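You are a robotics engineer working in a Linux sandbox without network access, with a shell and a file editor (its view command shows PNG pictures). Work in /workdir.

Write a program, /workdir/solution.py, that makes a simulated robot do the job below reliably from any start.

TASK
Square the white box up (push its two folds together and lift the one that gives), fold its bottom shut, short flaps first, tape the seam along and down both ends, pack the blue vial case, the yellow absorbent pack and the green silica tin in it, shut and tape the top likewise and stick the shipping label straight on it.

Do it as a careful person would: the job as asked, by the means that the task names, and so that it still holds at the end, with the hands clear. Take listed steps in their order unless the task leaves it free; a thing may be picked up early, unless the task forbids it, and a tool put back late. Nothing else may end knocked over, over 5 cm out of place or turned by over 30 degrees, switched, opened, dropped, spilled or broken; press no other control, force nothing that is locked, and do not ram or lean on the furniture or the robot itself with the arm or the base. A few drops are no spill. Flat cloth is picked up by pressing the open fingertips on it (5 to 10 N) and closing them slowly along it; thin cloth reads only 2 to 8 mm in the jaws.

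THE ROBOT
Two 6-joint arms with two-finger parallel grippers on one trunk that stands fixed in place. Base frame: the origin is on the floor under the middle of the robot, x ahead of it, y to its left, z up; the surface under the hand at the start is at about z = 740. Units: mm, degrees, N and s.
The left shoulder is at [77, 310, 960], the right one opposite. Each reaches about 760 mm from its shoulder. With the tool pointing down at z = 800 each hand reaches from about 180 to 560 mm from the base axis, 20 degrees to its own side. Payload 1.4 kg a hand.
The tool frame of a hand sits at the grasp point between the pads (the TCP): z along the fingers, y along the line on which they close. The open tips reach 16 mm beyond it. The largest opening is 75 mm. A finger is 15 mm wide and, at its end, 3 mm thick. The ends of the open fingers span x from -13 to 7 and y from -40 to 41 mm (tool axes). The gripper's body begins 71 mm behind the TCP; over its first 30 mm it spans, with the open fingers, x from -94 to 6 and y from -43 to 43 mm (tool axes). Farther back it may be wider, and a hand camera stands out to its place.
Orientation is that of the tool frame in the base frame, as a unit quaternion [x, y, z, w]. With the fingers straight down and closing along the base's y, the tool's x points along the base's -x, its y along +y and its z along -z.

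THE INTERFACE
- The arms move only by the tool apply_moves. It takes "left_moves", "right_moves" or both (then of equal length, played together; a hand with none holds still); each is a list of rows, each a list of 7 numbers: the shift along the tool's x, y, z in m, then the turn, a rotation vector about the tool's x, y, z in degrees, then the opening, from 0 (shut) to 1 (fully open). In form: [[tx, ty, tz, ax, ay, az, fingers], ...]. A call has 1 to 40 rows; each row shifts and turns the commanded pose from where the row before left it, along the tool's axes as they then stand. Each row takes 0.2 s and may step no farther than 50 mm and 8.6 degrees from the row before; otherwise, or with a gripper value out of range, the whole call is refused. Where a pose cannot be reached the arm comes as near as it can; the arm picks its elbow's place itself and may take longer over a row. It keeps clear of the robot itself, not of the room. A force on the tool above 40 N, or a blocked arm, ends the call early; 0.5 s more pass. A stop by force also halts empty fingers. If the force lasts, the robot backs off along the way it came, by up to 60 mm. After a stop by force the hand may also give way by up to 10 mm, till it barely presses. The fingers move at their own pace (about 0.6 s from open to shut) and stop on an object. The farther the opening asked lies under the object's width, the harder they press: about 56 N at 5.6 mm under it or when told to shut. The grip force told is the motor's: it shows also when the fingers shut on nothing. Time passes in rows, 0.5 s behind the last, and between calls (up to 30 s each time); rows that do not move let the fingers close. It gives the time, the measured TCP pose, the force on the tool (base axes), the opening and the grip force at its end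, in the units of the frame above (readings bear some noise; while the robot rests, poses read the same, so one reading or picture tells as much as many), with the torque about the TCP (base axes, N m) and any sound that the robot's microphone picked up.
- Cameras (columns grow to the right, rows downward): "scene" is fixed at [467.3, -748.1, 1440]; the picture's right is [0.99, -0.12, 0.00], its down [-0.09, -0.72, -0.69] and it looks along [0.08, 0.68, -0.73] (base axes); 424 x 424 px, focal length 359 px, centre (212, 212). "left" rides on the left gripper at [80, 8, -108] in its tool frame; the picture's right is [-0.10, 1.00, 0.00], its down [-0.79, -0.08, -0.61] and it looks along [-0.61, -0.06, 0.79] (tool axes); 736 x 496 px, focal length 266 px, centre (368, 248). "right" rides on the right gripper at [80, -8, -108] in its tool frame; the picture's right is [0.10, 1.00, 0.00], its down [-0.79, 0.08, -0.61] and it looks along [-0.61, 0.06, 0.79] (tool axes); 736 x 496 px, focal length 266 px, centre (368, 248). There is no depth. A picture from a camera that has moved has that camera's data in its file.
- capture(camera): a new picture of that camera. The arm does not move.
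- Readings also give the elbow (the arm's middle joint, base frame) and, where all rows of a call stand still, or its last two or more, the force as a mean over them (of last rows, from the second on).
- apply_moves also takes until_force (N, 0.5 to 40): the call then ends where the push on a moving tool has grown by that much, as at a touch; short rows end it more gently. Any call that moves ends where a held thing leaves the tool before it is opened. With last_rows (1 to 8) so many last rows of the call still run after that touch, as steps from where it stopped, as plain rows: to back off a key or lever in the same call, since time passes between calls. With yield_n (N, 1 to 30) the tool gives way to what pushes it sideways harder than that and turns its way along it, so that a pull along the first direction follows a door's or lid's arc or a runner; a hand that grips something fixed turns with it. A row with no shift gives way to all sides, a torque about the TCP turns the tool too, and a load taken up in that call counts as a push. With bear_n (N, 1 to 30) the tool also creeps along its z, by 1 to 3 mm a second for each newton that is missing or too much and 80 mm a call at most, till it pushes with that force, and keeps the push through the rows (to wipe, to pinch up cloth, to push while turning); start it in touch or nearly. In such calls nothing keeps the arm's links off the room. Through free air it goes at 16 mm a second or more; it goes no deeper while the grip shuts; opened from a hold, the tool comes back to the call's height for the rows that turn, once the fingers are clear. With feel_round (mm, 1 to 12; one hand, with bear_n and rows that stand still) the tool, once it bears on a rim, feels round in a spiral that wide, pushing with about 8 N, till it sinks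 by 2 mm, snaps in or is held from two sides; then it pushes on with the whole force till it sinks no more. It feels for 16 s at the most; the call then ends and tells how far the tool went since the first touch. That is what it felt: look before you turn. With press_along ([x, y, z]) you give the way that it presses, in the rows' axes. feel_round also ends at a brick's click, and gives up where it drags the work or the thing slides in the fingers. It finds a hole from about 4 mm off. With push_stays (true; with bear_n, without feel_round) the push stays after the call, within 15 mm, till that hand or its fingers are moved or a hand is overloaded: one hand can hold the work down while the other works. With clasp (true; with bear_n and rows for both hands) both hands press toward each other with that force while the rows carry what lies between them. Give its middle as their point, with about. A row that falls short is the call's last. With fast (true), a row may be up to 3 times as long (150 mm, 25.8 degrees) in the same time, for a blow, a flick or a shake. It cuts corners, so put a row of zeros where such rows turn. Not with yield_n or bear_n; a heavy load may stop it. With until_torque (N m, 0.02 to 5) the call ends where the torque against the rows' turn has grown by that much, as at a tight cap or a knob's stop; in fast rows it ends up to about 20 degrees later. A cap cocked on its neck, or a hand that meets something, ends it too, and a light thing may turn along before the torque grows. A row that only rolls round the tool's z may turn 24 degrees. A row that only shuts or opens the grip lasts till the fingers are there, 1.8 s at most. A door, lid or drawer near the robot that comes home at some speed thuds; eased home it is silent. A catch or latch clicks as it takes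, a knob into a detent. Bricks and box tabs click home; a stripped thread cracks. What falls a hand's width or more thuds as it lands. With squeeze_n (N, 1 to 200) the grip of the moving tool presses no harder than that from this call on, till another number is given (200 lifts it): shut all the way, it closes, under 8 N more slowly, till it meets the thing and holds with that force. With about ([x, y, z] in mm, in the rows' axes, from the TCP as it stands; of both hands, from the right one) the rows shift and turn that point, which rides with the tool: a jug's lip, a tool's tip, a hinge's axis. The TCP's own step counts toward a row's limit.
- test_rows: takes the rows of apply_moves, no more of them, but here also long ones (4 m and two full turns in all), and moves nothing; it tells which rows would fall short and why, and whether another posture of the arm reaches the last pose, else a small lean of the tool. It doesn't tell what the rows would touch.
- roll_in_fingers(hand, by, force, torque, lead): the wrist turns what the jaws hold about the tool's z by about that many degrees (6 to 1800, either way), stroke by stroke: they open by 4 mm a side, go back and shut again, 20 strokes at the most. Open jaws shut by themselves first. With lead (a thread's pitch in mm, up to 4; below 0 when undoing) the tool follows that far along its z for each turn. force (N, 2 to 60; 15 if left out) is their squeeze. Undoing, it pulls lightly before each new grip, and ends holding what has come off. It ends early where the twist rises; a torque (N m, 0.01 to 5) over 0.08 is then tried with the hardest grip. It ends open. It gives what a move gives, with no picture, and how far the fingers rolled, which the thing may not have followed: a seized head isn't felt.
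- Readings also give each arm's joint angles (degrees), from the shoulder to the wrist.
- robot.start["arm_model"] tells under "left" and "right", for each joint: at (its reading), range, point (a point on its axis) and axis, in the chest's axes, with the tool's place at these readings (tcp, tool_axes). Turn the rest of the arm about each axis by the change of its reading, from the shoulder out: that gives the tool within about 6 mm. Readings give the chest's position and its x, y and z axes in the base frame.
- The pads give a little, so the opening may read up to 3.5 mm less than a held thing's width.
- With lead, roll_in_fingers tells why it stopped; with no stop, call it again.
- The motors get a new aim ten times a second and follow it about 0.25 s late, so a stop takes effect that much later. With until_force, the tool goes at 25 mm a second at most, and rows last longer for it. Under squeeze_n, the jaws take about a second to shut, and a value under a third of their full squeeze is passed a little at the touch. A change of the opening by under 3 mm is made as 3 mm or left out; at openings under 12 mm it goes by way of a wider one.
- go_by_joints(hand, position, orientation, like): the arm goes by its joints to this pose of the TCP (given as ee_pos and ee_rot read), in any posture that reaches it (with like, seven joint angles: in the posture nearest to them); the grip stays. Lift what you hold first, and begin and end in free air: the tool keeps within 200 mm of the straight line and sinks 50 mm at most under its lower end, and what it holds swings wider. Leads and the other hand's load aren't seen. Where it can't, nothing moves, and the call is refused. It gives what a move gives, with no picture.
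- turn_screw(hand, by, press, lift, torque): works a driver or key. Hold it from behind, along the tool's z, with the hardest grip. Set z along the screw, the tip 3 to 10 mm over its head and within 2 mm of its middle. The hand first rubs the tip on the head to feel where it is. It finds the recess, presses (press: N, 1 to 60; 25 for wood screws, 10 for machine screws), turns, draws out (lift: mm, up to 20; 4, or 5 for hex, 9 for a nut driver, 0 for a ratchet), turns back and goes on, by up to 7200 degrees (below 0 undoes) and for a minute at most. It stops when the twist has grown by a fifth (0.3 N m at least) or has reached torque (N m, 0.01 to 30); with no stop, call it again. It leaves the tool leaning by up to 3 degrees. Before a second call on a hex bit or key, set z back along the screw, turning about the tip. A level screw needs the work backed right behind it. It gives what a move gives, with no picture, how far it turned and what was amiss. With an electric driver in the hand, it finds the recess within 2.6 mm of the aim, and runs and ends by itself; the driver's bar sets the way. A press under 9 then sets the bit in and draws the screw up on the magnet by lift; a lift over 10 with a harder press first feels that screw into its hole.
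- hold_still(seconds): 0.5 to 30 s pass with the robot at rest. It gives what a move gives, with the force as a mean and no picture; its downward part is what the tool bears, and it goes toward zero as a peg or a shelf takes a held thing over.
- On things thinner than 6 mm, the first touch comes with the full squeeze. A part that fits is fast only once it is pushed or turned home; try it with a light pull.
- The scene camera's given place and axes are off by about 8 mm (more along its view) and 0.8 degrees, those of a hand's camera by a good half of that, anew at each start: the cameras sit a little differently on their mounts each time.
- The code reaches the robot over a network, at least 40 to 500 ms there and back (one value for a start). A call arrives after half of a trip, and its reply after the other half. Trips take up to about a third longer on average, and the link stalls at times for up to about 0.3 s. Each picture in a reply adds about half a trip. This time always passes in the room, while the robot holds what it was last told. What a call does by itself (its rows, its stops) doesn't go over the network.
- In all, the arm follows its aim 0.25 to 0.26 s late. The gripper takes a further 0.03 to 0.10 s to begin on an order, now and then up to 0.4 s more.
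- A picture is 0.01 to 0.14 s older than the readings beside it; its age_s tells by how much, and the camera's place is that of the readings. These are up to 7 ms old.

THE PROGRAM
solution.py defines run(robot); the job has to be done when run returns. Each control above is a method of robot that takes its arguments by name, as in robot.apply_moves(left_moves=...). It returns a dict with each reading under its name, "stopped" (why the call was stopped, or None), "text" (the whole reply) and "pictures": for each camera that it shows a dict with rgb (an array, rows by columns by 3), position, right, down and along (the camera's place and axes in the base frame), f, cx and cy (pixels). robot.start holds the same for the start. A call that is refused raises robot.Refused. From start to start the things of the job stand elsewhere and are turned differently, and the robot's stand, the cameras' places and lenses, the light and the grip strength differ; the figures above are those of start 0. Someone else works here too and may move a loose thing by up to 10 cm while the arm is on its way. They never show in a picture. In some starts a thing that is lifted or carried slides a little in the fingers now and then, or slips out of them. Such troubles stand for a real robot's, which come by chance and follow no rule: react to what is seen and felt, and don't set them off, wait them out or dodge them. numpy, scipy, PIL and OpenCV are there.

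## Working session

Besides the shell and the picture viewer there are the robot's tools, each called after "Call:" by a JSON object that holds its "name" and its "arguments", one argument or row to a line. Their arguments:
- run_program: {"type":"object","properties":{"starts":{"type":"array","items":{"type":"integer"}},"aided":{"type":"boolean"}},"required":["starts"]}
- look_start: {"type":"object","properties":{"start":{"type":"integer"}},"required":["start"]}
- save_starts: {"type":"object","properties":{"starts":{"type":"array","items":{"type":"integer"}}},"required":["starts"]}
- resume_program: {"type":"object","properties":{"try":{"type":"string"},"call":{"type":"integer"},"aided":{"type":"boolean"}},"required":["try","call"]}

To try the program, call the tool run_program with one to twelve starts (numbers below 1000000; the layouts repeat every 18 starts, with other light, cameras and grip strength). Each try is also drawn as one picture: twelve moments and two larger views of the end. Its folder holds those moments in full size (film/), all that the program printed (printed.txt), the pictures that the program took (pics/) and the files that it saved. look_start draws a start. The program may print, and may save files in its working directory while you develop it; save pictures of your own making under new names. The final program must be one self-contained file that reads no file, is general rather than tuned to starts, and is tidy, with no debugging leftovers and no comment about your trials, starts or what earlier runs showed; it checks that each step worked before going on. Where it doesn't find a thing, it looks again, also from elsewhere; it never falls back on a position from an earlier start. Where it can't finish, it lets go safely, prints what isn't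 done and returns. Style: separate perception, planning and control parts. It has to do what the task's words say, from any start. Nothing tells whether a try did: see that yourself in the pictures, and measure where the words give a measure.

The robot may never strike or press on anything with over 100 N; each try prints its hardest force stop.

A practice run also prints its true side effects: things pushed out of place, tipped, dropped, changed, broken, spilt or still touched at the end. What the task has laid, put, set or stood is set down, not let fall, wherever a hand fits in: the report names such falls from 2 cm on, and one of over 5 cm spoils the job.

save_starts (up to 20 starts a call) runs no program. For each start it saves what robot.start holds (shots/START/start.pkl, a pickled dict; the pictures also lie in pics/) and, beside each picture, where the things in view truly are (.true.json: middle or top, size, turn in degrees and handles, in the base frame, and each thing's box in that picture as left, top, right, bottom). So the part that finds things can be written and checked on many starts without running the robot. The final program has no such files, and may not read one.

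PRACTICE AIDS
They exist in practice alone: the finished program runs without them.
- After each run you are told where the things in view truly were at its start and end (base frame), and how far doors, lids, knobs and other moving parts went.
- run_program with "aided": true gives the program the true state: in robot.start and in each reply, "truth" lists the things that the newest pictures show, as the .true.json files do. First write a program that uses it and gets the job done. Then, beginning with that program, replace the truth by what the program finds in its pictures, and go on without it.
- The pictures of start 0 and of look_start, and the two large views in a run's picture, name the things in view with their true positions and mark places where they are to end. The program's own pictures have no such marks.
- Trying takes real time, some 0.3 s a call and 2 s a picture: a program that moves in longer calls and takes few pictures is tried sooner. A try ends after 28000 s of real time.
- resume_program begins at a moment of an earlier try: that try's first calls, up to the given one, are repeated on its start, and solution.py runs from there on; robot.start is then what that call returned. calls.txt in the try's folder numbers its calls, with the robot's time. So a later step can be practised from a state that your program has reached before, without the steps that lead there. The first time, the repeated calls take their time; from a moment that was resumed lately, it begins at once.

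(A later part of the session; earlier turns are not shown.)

View /workdir/v/a.png

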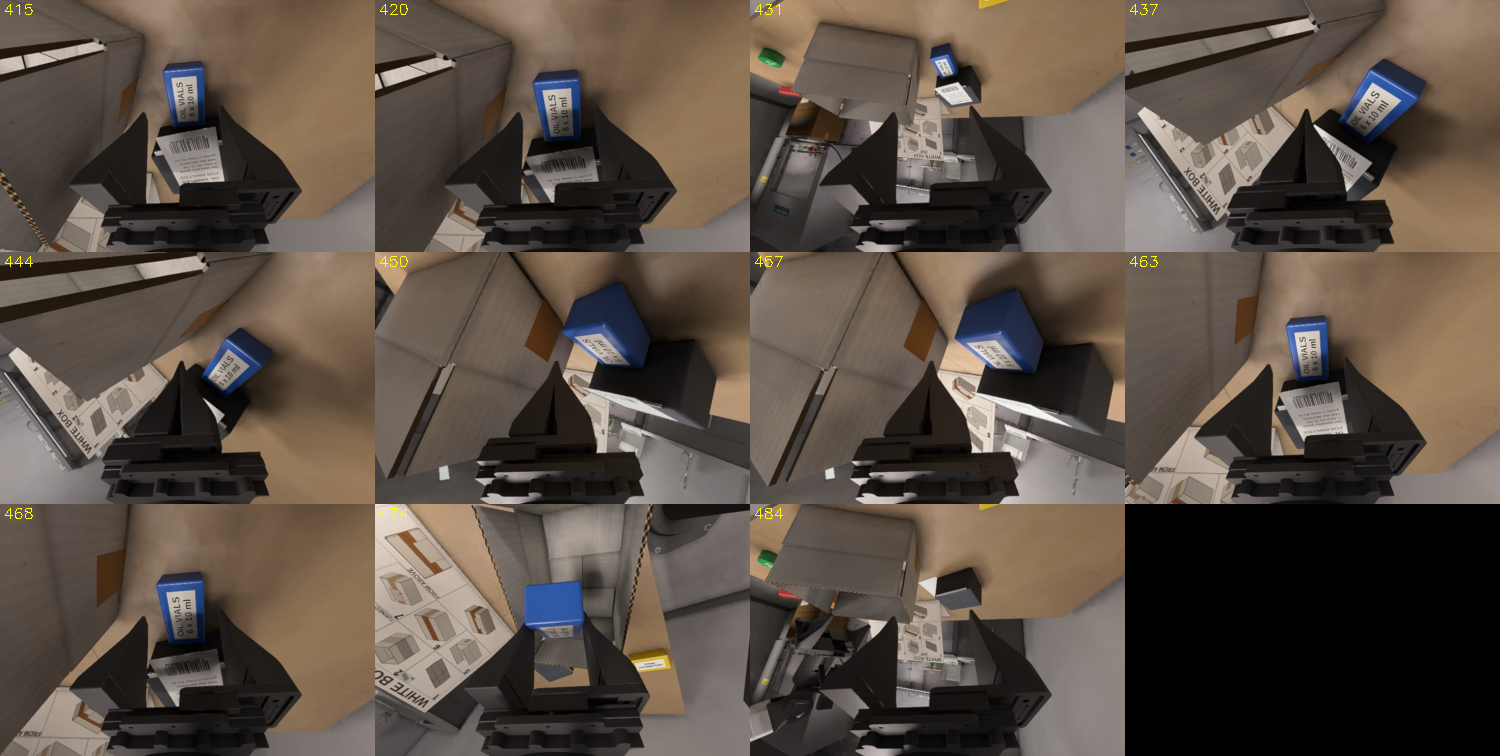

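```bash
cd /workdir && cat src/e_planning2.py
```

```text
# --- scripts, and how they are fitted to the table ------------------------------------

# The aims of the hands, the model of the thing that they work on, whether the fingers may touch
# it, the model of a thing that the first of the hands carries, and whether the pose is binding.
Pose = namedtuple("Pose", "aims worked touching carried binding")
Plan = namedtuple("Plan", "values place script worst in_the_way")
# An arm's shape: whole, in two parts, and as the robot takes it to be; its shortfalls toward
# its joints' limits and the table, and those toward the things that stand about.
Posture = namedtuple("Posture", "shape fingers rest as_told strain nearness")
# A shortfall is 0 where there is ample room and 10 where there is none left.
AMPLE, BEARABLE = 4.0, 7.5


class Script(dict):
    """Named runs of poses. A hand that has no aim in a pose stays where it is."""

    def add(self, name, worked=None, touching=True, carried=None, **aims):
        self.setdefault(name, []).append(Pose(aims, worked, touching, carried, True))

    def then(self, following):
        """Makes the place at which this script ends suit the one that is to follow."""
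        self["then"] = [pose._replace(binding=False) for pose in following.poses[::2]]
        return self

    @property
    def poses(self):
        aims, poses = {}, []
        for pose in (pose for run in self.values() for pose in run):
            aims = {**pose.aims, **{hand: aim for hand, aim in aims.items() if hand not in pose.aims}}
            poses.append(pose._replace(aims=aims))
        return poses

    @property
    def sweep(self):
        """Balls for all that moves."""
        groups = []
        for pose in self.poses:
            groups += [arm_shape(hand, joints_at(hand, aim.tool), aim.grip) for hand, aim in pose.aims.items()]
            groups += [bulk(model) for model in (pose.worked, pose.carried) if model]
        return balls(*groups)


class Recipe:
    """Writes a script for things from free values: ranges as (least, usual, most), choices as lists."""

    def __init__(self, write, free, station=None, values=()):
        self.write, self.free, self.station, self.values = write, free, station, dict(values)

    def __call__(self, *things, **values):
        usual = {name: free[0] if isinstance(free, list) else free[1] for name, free in self.free.items()}
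        return self.write(*things, **{**usual, **self.values, **values})

    def given(self, **values):
        """The same recipe with these values settled."""
        free = {name: free for name, free in self.free.items() if name not in values}
        return Recipe(self.write, free, self.station, {**self.values, **values})

    def like(self, values):
        """The same recipe with these values as its usual ones."""
        free = {name: (free[0], values[name], free[2]) if isinstance(free, tuple)
                else sorted(free, key=lambda choice: choice != values[name]) for name, free in self.free.items()}
        return Recipe(self.write, free, self.station, self.values)

    def at(self, station):
        return Recipe(self.write, self.free, station, self.values)

    def here(self):
        return self.at(None)


def recipe(station=None, **free):
    """A station holds the ranges of x, y and yaw within which the thing may be shifted first."""
    return lambda write: Recipe(write, free, station)


def bulk(model):
    return balls((model.edges[::2], 2.0), (model.skin[::3], 2.0))


def shortfall(room, wanted):
    return 10 * np.maximum(1 - np.asarray(room) / wanted, 0)


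class Planner:
    """Tunes a recipe till its poses are within reach and clear of what stands about."""

    def __init__(self, bench, offsets, thing, *also_handled):
        self.bench, self.offsets, self.thing, self.also_handled = bench, offsets, thing, also_handled
        handled = [one.name for one in (thing, *also_handled)]
        others = [other for other in bench.things.values() if other.name not in handled]
        groups = [bench.fixtures] + [other.model.blocks for other in others]
        self.names = np.array(["fixtures"] + [other.name for other in others])
        self.blocks = [b for group in groups for b in group]
        self.firsts = np.cumsum([0] + [len(group) for group in groups[:-1]])
        self.already = np.max([self._crowding(one.model) for one in (thing, *also_handled)], axis=0)
        self._postures = {}

    def plan(self, recipe, movable=(), content_with=AMPLE):
        """A plan for the thing where it stands if that will do, and round the movable items if that can be."""
        plan = self._plan_at(recipe, None, movable)
        if plan.worst > content_with and recipe.station:
            shifted = self._plan_at(recipe, recipe.station, movable)
            if shifted.worst < plan.worst - 2 * (plan.worst < BEARABLE):
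                plan = shifted
        if plan.worst > BEARABLE:
            raise NoRoom(f"there is no room to work on the {self.thing.name}")
        return plan

    def _plan_at(self, recipe, station, movable):
        plan = self._tune(recipe, station, movable)
        if plan.worst < BEARABLE and plan.in_the_way:
            around = self._tune(recipe.like(plan.values), station, ())
            if around.worst < AMPLE:
                return around
        return plan

    def _tune(self, recipe, station, movable):
        ranges = {name: free for name, free in recipe.free.items() if isinstance(free, tuple)}
        choices = {name: free for name, free in recipe.free.items() if isinstance(free, list)}
        choices = [dict(zip(choices, chosen)) for chosen in product(*choices.values())]
        low, usual, high = np.array([*ranges.values(), *(station or ())], float).reshape(-1, 3).T
        scale, fixed = (high - low) / 4, ~np.isin(self.names, list(movable))
        low, high = (low - usual) / scale, (high - usual) / scale

        def weigh(steps, chosen):
            numbers = usual + steps * scale
            values = {**dict(zip(ranges, numbers)), **chosen}
            place = level(*numbers[-3:]) if station else None
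            script = recipe(self.thing.at(place or self.thing.place), *self.also_handled, **values)
            own, others = self.shortfalls(script)
            misfit = np.concatenate([own.ravel(), others[:, fixed].ravel()])
            in_the_way = self.names[~fixed & (others.max(0) > AMPLE)].tolist()
            return np.concatenate([misfit, 0.7 * steps]), Plan(values, place, script, misfit.max(), in_the_way)

        def best(starts, count):
            return sorted(starts, key=lambda start: np.linalg.norm(weigh(*start)[0]))[:count]

        def starts():
            yield from best([(0 * usual, chosen) for chosen in choices], 2)
            yield from best([(0.8 * RANDOM.uniform(low, high), choices[k % len(choices)])
                             for k in range(5 * len(usual))], 8)

        plans = []
        for steps, chosen in starts():
            if len(usual):
                steps = descend(lambda steps: weigh(steps, chosen)[0], steps, low, high)
            plans.append(weigh(steps, chosen)[1])
            good_enough = min(AMPLE + 0.8 * (len(plans) - 1), BEARABLE - 0.5)
            if min(plan.worst for plan in plans) < good_enough or recipe.station and not station:
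                break
        return min(plans, key=lambda plan: plan.worst)

    def _nearness(self, shape, wanted):
        return shortfall(np.minimum.reduceat(gaps(shape, self.blocks), self.firsts), wanted)

    def _crowding(self, model):
        """How far a thing comes too near to each of the others and, last, to the table's edge."""
        low = model.edges[model.edges[:, 2] < TABLE + 14]
        return np.append(self._nearness(bulk(model), 22), shortfall(self.bench.inset(low).min(initial=99) + 35, 35))

    def _posture(self, hand, aim):
        key = hand, aim.grip, aim.tool.p.tobytes(), aim.tool.R.tobytes(), aim.push.tobytes()
        if key not in self._postures:
            if len(self._postures) > 1000:
                self._postures.clear()
            q, told = joints_at(hand, aim.tool), told_joints(hand, aim, self.offsets[hand])
            shape = arm_shape(hand, q, aim.grip)
            fingers, rest = (Balls(*(part[(shape.radii == 0) == kind] for part in shape)) for kind in (True, False))
            margin = min(joint_margin(q), joint_margin(told) + 1)
            self._postures[key] = Posture(
                shape, fingers, rest, guarded(hand, told, arm_shape(hand, told, aim.grip)),
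                shortfall((margin, gaps(rest, [self.bench.table])[0]), (12, 14)), self._nearness(shape, 20))
        return self._postures[key]

    def shortfalls(self, script):
        """For each pose: those of the hands at their work, and those toward each other thing."""
        own, others = [], []
        for pose in script.poses:
            mine, near = np.zeros(11), np.zeros((4, len(self.names)))
            arms = [self._posture(hand, aim) for hand, aim in pose.aims.items()]
            for k, arm in enumerate(arms):
                mine[4 * k:4 * k + 2], near[k] = arm.strain, arm.nearness
                if pose.worked:
                    mine[4 * k + 2] = shortfall(gaps(arm.rest, pose.worked.blocks).min(), 10)
                    mine[4 * k + 3] = shortfall(gaps(arm.fingers, pose.worked.blocks).min() + 11 * pose.touching, 8)
            if len(arms) == 2:
                room = gap_between(arms[0].as_told, arms[1].as_told)
                mine[8] = shortfall(min(room, gap_between(arms[0].shape, arms[1].shape)) if room < 70 else room, 30)
            if pose.carried:
                near[2] = self._nearness(bulk(pose.carried), 16)
                if len(arms) == 2:
                    mine[9] = shortfall(gaps(arms[1].shape, pose.carried.blocks).min(), 14)
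                elif pose.worked and not pose.touching:
                    mine[9] = shortfall(gaps(bulk(pose.carried), pose.worked.blocks).min(), 25)
            if pose.worked:
                *near[3], mine[10] = np.maximum(self._crowding(pose.worked) - self.already, 0)
            own.append(mine if pose.binding else AMPLE * mine / (mine + 8))
            others.append(near if pose.binding else AMPLE * near / (near + 8))
        return np.array(own), np.vstack(others)

    def free_spot(self, hand, sweep):
        """A place for the thing within easy reach, well away from all else and from a sweep."""
        spots = GRID[::3, ::3].reshape(-1, 3)
        reach = np.linalg.norm((spots - arm_base(hand))[:, :2], axis=1)
        handy = (reach > 260) & (reach < 500) & (self.bench.inset(spots) > 45) & (spots[:, 1] < self.bench.left - 130)
        spots, reach = spots[handy], reach[handy]
        low = sweep.centres[:, 2] - sweep.radii < TABLE + 60
        swept = (cdist(spots[:, :2], sweep.centres[low, :2]) - sweep.radii[low]).min(1, initial=999)
        beside = np.array([gaps(balls((spot + UP * 25, 0)), self.blocks).min() for spot in spots])
        worth = (np.minimum(swept, 110) + np.minimum(beside, 100) + 0.25 * np.minimum(SIDE[hand] * spots[:, 1], 450)
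                 - 0.05 * np.linalg.norm(spots - self.thing.place.p, axis=1) - 0.6 * np.maximum(reach - 410, 0))
        size = self.thing.size[0] / 2
        worth[(swept < size + 20) | (beside < size + 20)] = -np.inf
        if np.isinf(worth.max(initial=-np.inf)):
            raise Trouble(f"there is no free place for the {self.thing.name}")
        return spots[worth.argmax()]


def descend(misfit, values, low, high):
    """The values between bounds, sought from the ones given, that make the sum of squared misfits small."""
    now = misfit(values)
    for _ in range(10):
        if np.abs(now).max() < 1.5:
            break
        slopes = np.column_stack([misfit(values + step * 0.05) - now for step in np.eye(len(values))]) / 0.05
        pull = -slopes.T @ now
        slopes[:, ((values <= low) & (pull < 0)) | ((values >= high) & (pull > 0))] = 0
        trials = [np.clip(values - np.linalg.solve(slopes.T @ slopes + damping * np.eye(len(values)), slopes.T @ now),
                          low, high) for damping in (0.3, 5, 60, 800)]
        after, best = min(((misfit(trial), trial) for trial in trials), key=lambda pair: pair[0] @ pair[0])
        gain = now @ now - after @ after
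        if gain > 0:
            values, now = best, after
        if gain < 1 + 0.03 * now @ now:
            break
    return values
```

```bash
cd /workdir && cat src/c_models.py src/b_shapes.py
```

```text
class Model(namedtuple("Model", "edges tangents skin colours blocks")):
    """What a thing looks like: points on its edges and on its coloured skin, and its bulk."""

    def at(self, frame):
        return Model(frame @ self.edges, self.tangents @ frame.R.T, frame @ self.skin, self.colours,
                     [Block(frame @ b.frame, b.half) for b in self.blocks])


def joined(*models):
    arrays = [np.concatenate(group) for group in list(zip(*models))[:4]]
    return Model(*arrays, [b for model in models for b in model.blocks])


def spread(half, spacing):
    count = max(1, round(2 * half / spacing))
    return ((np.arange(count) + 0.5) / count * 2 - 1) * half


def cuboid(size, colour, centre=ZERO, spacing=12.0):
    """A cuboid, or a plate if one side of it is nought."""
    half = np.asarray(size, float) / 2
    edges, tangents, skin = [], [], []
    for k in range(3):
        i, j = (k + 1) % 3, (k + 2) % 3
        if half[k]:
            for a, b in set(product((-half[i], half[i]), (-half[j], half[j]))):
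                along = spread(half[k], spacing)[:, None] * EYE[k]
                edges += list(along + a * EYE[i] + b * EYE[j])
                tangents += [EYE[k]] * len(along)
        if half[i] and half[j]:
            grid = product({-half[k], half[k]}, spread(half[i], spacing * 1.5), spread(half[j], spacing * 1.5))
            skin += [c * EYE[k] + a * EYE[i] + b * EYE[j] for c, a, b in grid]
    model = Model(np.array(edges), np.array(tangents), np.array(skin), np.full(len(skin), colour),
                  [block(ZERO, size)])
    return model.at(Frame(centre))


def drum(radius, height, colour, centre=ZERO, hollow=0.0):
    """An upright cylinder, or a disc if it has no height."""
    angles = np.linspace(0, 360, int(radius * 0.8), endpoint=False)
    ring = np.column_stack([cos(angles), sin(angles), 0 * angles])
    top, rims = UP * height / 2, {-height / 2, height / 2}
    skin = np.vstack([ring * (radius - 5) + top, ring * (hollow + 5) + top, ring * radius])
    side = radius * 2 * cos(45)
    model = Model(np.vstack([ring * radius + UP * z for z in rims]), np.vstack([np.cross(UP, ring)] * len(rims)),
                  skin, np.full(len(skin), colour),
                  [block(ZERO, (side, side, height), rot_z(a)) for a in (0, 30, 60)])
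    return model.at(Frame(centre))


def outline(corners, spacing=10.0):
    """Edges alone, from pairs of corners."""
    runs = [line(a, b, spacing) for a, b in corners]
    tangents = [np.tile(unit(run[-1] - run[0]), (len(run), 1)) for run in runs]
    return Model(np.vstack(runs), np.vstack(tangents), np.zeros((0, 3)), np.array([], str), [])


def padded(model, by):
    return model._replace(blocks=[Block(b.frame, b.half + by) for b in model.blocks])


def skin_of(model):
    return model._replace(edges=model.edges[:0], tangents=model.tangents[:0])


def edges_of(model):
    return model._replace(skin=model.skin[:0], colours=model.colours[:0])


def fingers_model():
    """The outline of the open fingers as their own camera sees it, in the tool's axes."""
    edges = vec(((3.3, 3.6, 16), (7.7, 6.2, -16)), ((7.7, 6.7, -18), (7.7, 17.6, -43)),
                ((-11.3, 1.2, 16), (-31.3, 0.5, -17)), ((3.7, 1.4, 18), (-8.3, 1.2, 18)))
    edges = edges + vec(0, FULL_OPENING / 2, 0)
    return outline([*edges, *(edges * vec(1, -1, 1))], 3)


# --- things that lie on the table; their frames are on it -----------------------------

CASE, PACK, TIN = "blue vial case", "yellow absorbent pack", "green silica tin"
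GUN, FEEDER, LEAFLET, FLAT, BOX = "tape gun", "label feeder", "leaflet", "flat box", "box"
ITEM_SIZE = {CASE: vec(85, 50, 38), PACK: vec(90, 52, 30), TIN: vec(48, 48, 36)}
LABEL, BARE_FEEDER = "shipping label", "empty feeder"
LOOSE = (*ITEM_SIZE, GUN, FEEDER)
LABEL_SIZE, LABEL_PLACE, LABEL_PINCH = vec(114, 76, 0), vec(-25.7, 0, 75.5), 17.0
LABEL_BED = vec(*product(range(-40, 21, 6), range(-28, 29, 7), [LABEL_PLACE[2]]))
ROLLER, ROLLER_RADIUS, HANDLE = vec(104.5, -59.5, 29), 12.0, vec(-125, -27.5, 29)
HUB, HUB_RADIUS = vec(0, 0, 54), 37.5

# How each thing is held: its width in the fingers, how far they open for it, the squeeze, and its weight.
Holding = namedtuple("Holding", "width opening squeeze weight")
HOLDING = {CASE: Holding(50, 1.0, 15, 1), PACK: Holding(51, 1.0, 10, 0.5), TIN: Holding(48, 1.0, 15, 0.5),
           GUN: Holding(21, 0.7, 200, 4), LABEL: Holding(0, 0.45, 200, 0)}


def flat_box_model():
    """Its x lies along the folds, and the fold that gives is at y = -185."""
    corners = []
    for side in (-1, 1):
        corners += [((126.8 * side, -178, 13), (126.8 * side, 28, 13)),
                    ((123 * side, 43, 12.7), (123 * side, 178, 7.8)),
                    ((58 * side, -183.5, 13), (120 * side, -183.5, 13)),
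                    ((56 * side, 182.7, 7.8), (118 * side, 182.7, 7.8))]
    return joined(outline(corners), skin_of(cuboid((246, 366, 0), "white", (0, 0, 7), 14)))


def gun_model():
    """The gun lies on its side, with its x from the handle toward the roller."""
    return joined(cuboid((129, 22, 28), "red", HANDLE, 9), drum(ROLLER_RADIUS, 48, "dark", ROLLER),
                  drum(54, 48, "orange", (0, 0, 30), hollow=38), drum(HUB_RADIUS, 0, "red", HUB))


# The tape on its way from the roll to the roller.
LOOSE_TAPE = cuboid((106, 0, 48), "orange", spacing=5).at(Frame((52, -63, 29), rot_z(-9.5)))
FEEDER_BODY = cuboid((107, 118, 73), "dark", (4.7, 0, 36.5))
MODELS = {
    CASE: cuboid(ITEM_SIZE[CASE], "blue", (0, 0, 19), 7),
    PACK: cuboid(ITEM_SIZE[PACK], "yellow", (0, 0, 15), 7),
    TIN: drum(24, 36, "green", (0, 0, 18)),
    GUN: gun_model(),
    FEEDER: joined(FEEDER_BODY, cuboid(LABEL_SIZE, "white", LABEL_PLACE, 6)),
    BARE_FEEDER: FEEDER_BODY,
    LABEL: cuboid(LABEL_SIZE + 25 * UP, "white", -12 * UP),     # with the room into which it droops
    LEAFLET: cuboid((297, 420, 0), "grey", spacing=20).at(placing((-148.5, 0, 0), ZERO, rot_y(-63))),
    FLAT: flat_box_model(),
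}


@dataclass(frozen=True)
class Thing:
    name: str
    place: Frame
    is_round, on_side = False, False

    @property
    def ways_up(self):
        return [self]

    @property
    def form(self):
        return MODELS[self.name]

    @property
    def holding(self):
        return HOLDING[self.name]

    @cached_property
    def model(self):
        return self.form.at(self.place)

    def at(self, place):
        return replace(self, place=place)


@dataclass(frozen=True)
class Item(Thing):
    """One of the things to be packed. After a fall it may lie on its side."""
    may_have_fallen: bool = False
    on_side: bool = False

    @property
    def size(self):
        return ITEM_SIZE[self.name][[0, 2, 1] if self.on_side else [0, 1, 2]]

    @property
    def form(self):
        if not self.on_side:
            return MODELS[self.name]
        length, width, height = self.size / 2
        form = MODELS[self.name].at(placing(UP * width, UP * height, rot_x(90)))
        flanks = outline([((x, -width, height), (x, width, height)) for x in (-length, length)], 5)
        return joined(form, flanks) if self.name == TIN else form

    @property
    def ways_up(self):
        return [self, replace(self, on_side=not self.on_side)] if self.may_have_fallen else [self]

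    @property
    def holding(self):
        return HOLDING[self.name]._replace(width=self.size[1])

    @property
    def is_round(self):
        return self.name == TIN and not self.on_side


def thing_at(name, place, lost=False):
    return Item(name, place, may_have_fallen=lost) if name in ITEM_SIZE else Thing(name, place)


# --- the box, once it is open ---------------------------------------------------------

HALF_LENGTH, HALF_WIDTH, FLAP, HALF_CARD = 112.0, 77.0, 75.0, 2.0
SHORT_HINGE, LONG_HINGE, LID = 47.0, 51.0, 53.0
# The flaps of one end, and the walls that they hang on, are numbered left, right, near, far.
SHORT_FLAPS, LONG_FLAPS = (0, 1), (2, 3)
HINGE_HEIGHT = (SHORT_HINGE, SHORT_HINGE, LONG_HINGE, LONG_HINGE)
HALF_HINGE = (HALF_WIDTH, HALF_WIDTH, HALF_LENGTH, HALF_LENGTH)
# Points that the tape must cover, on both sides of the seam and down the end at which it is cut.
SEAM = vec(*product(range(-100, 101, 20), (-8, 8), [LID + 1]))
TAIL = vec(*product([HALF_LENGTH + 3], (-8, 0, 8), (LID - 28, LID - 34, LID - 40)))
# Points inside the open box, and points on the tape that the label hides.
INSIDE = vec(*product(range(-100, 101, 5), range(-70, 71, 5), [0]))
UNDER_LABEL = vec(*product(range(-45, 46, 5), (4, 12), [LID + 1]))
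UPRIGHT, SHUT = (0.0, 0.0, 0.0, 0.0), (90.0, 90.0, 90.0, 90.0)


def card(width, height, centre=ZERO):
    """An upright plate whose colour counts only on its outside, toward y."""
    plate = cuboid((width, 0, height), "grey", centre)
    return plate._replace(skin=plate.skin + vec(0, 3.1, 0))


WALL_PLATES = [card(2 * half, 2 * height) for half, height in zip(HALF_HINGE, HINGE_HEIGHT)]
FLAP_PLATES = [card(2 * half - 8, FLAP, UP * FLAP / 2) for half in HALF_HINGE]


def walls(lean):
    """The frames in the middle of the walls, each with its y outward."""
    across = vec(sin(lean), cos(lean), 0) * HALF_WIDTH
    return (Frame((HALF_LENGTH, 0, 0), rot_z(-90 - lean)), Frame((-HALF_LENGTH, 0, 0), rot_z(90 - lean)),
            Frame(across), Frame(-across, rot_z(180)))


@lru_cache(maxsize=256)
def carton_form(lean, flaps, bottom_shut):
    parts = []
    for k, wall in enumerate(walls(lean)):
        parts += [WALL_PLATES[k].at(wall), FLAP_PLATES[k].at(wall @ Frame(UP * HINGE_HEIGHT[k], rot_x(flaps[k]))),
                  FLAP_PLATES[k].at(wall @ Frame(-UP * HINGE_HEIGHT[k], rot_x(180 - 90 * bottom_shut)))]
    return joined(*parts)


@dataclass(frozen=True)
class Carton(Thing):
    """The box. Its x runs along its length to the left and its z to the end that is worked on.

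    place: the frame on the table under its middle, with x along the box
    tip: 0 with that end up, 90 with it toward the robot, 180 with it down
    lean: how far the walls are out of square
    flaps: how far that end's left, right, near and far flaps are folded in
    in_doubt: the flaps that have been worked on since they were last seen
    """
    tip: float = 0.0
    lean: float = 0.0
    flaps: tuple = UPRIGHT
    bottom_shut: bool = False
    in_doubt: tuple = ()

    @property
    def depth(self):
        """How far the end that points down lies from the middle."""
        return LID if self.bottom_shut and self.tip < 90 else LONG_HINGE + FLAP

    @cached_property
    def attitude(self):
        half_width = HALF_CARD + HALF_WIDTH * cos(self.lean)
        return Frame(UP * (half_width * abs(sin(self.tip)) + self.depth * abs(cos(self.tip))), rot_x(-self.tip))

    @property
    def frame(self):
        return self.place @ self.attitude

    @property
    def top(self):
        """The frame in the middle of the shut flaps of a standing box."""
        return self.frame @ Frame(UP * LID)

    def hinge(self, flap, angle):
        """The frame on the hinge of a flap that is folded in by an angle, with z along the flap and y outward."""
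        return self.frame @ walls(self.lean)[flap] @ Frame(UP * HINGE_HEIGHT[flap], rot_x(angle))

    def folded(self, angle, *flaps):
        return replace(self, flaps=tuple(float(angle) if k in flaps else old for k, old in enumerate(self.flaps)))

    def expected(self, angle, *flaps):
        return replace(self.folded(angle, *flaps), in_doubt=flaps)

    def surrounds(self, thing):
        return bool(np.all(np.abs(self.place.inverse @ thing.place.p)[:2] < (HALF_LENGTH, HALF_WIDTH)))

    @property
    def upsets(self):
        """The states in which a mishap may leave the box."""
        states = ((0, 0), (90, 0), *(((180, 0),) if self.bottom_shut else ((90, 40), (90, 75))))
        return [replace(self, tip=tip, lean=lean) for tip, lean in states if self.flaps == UPRIGHT]

    def without(self, *flaps):
        """The model with no bulk where these flaps are."""
        gone = [3 * flap + 1 for flap in flaps]
        return self.model._replace(blocks=[b for k, b in enumerate(self.model.blocks) if k not in gone])

    @property
    def form(self):
        return carton_form(self.lean, self.flaps, self.bottom_shut).at(self.attitude)

    @property
    def solid(self):
        """The model with the room between the walls filled."""
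        inside = 2 * vec(HALF_LENGTH - HALF_WIDTH * abs(sin(self.lean)), HALF_WIDTH * cos(self.lean), SHORT_HINGE)
        return self.model._replace(blocks=[*self.model.blocks, Block(self.frame, inside / 2)])


# ======================================================================================
# Models of the robot and the things
# ======================================================================================

Block = namedtuple("Block", "frame half")
Balls = namedtuple("Balls", "centres radii")


def block(centre, size, R=EYE):
    return Block(Frame(centre, R), np.asarray(size, float) / 2)


def balls(*groups):
    """Joins groups of centres, each with one radius or with its own radii."""
    groups = [(np.atleast_2d(centres), radius) for centres, radius in groups]
    return Balls(np.vstack([c for c, _ in groups]),
                 np.concatenate([np.zeros(len(c)) + radius for c, radius in groups]))


def carried(frame, shape):
    return Balls(frame @ shape.centres, shape.radii)


def gaps(shape, blocks):
    """The distance from the nearest ball of the shape to each block."""
    places, halves = np.array([(b.frame.p, b.half) for b in blocks]).transpose(1, 0, 2)[..., None]
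    local = np.array([b.frame.R.T for b in blocks]) @ (shape.centres.T.copy() - places)
    beyond = np.abs(local) - halves
    distance = np.sqrt((np.maximum(beyond, 0) ** 2).sum(1)) + np.minimum(beyond.max(1), 0)
    return (distance - shape.radii).min(1)


def gap_between(a, b):
    """The room between two arms, with an allowance that grows with the thickness of their parts."""
    def facing(shape, other):
        low, high = (other.centres.T - other.radii).min(1), (other.centres.T + other.radii).max(1)
        distance = np.linalg.norm(shape.centres - np.clip(shape.centres, low, high), axis=1) - shape.radii
        return distance < max(distance.min() + 1, 80)

    i, j = facing(a, b), facing(b, a)
    radii = a.radii[i, None] + b.radii[j]
    return (cdist(a.centres[i], b.centres[j]) - radii - np.minimum(0.3 * radii, 12)).min()


def finger_points():
    """Points on the skin of one finger of a shut gripper, in the tool's axes."""
    sections = ((16, -12, 3), (-19, -33, 10), (-45, -55, 19), (-68, -94, 27))
    points = []
    for lower, upper in zip(sections, sections[1:]):
        for z, fin, thickness in np.linspace(lower, upper, 3, endpoint=upper is sections[-1]):
            points += [line((fin, y, z), (6, y, z), 16) for y in (0, thickness)]
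    return np.vstack(points)


FINGER = finger_points()
PALM = np.array(list(product(np.linspace(-88, 0, 7), np.linspace(-39, 39, 6), (-77, -95))))
ARM_LINKS = {1: balls((line((0, 0, 60), (0, 0, 264), 35), 48)),
             2: balls((line((-60, 0, 30), (-60, 0, 245), 25), 36)),
             3: balls((line((0, -20, 0), (0, 20, 0), 20), 38), (line(ZERO, (0, 0, 74), 25), 36)),
             4: balls((line((-45, 0, 0), (20, 0, 0), 20), 36))}
TRUNK = [block((20, 0, 840), (300, 900, 110)), block((20, 0, 1100), (90, 90, 500))]


@lru_cache(maxsize=64)
def hand_shape(hand, grip):
    """Balls that fill the gripper and its camera, in the tool's axes."""
    finger = FINGER + vec(0, grip * FULL_OPENING / 2, 0)
    camera = camera_mount(hand).p
    return balls((finger, 0), (finger * vec(1, -1, 1), 0), (PALM, 7),
                 (line((-10, 0, -112), camera, 10), 6), (camera + vec(2, 0, -2), 17),
                 (line((-44, 0, -125), (-44, 0, -166), 14), 35))


def arm_shape(hand, q, grip):
    frames = chain(hand, q)
    links = [carried(frames[k], shape) for k, shape in ARM_LINKS.items()]
    return balls(carried(frames[-1], hand_shape(hand, grip)), *links)


def guarded(hand, q, shape):
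    """An arm's shape with the room round its elbow and wrist that the robot keeps the other arm out of."""
    frames = chain(hand, q)
    return balls(shape, (frames[2] @ vec(-60, 0, 0), 110), (frames[4] @ vec(-72, 0, 0), 40))
```

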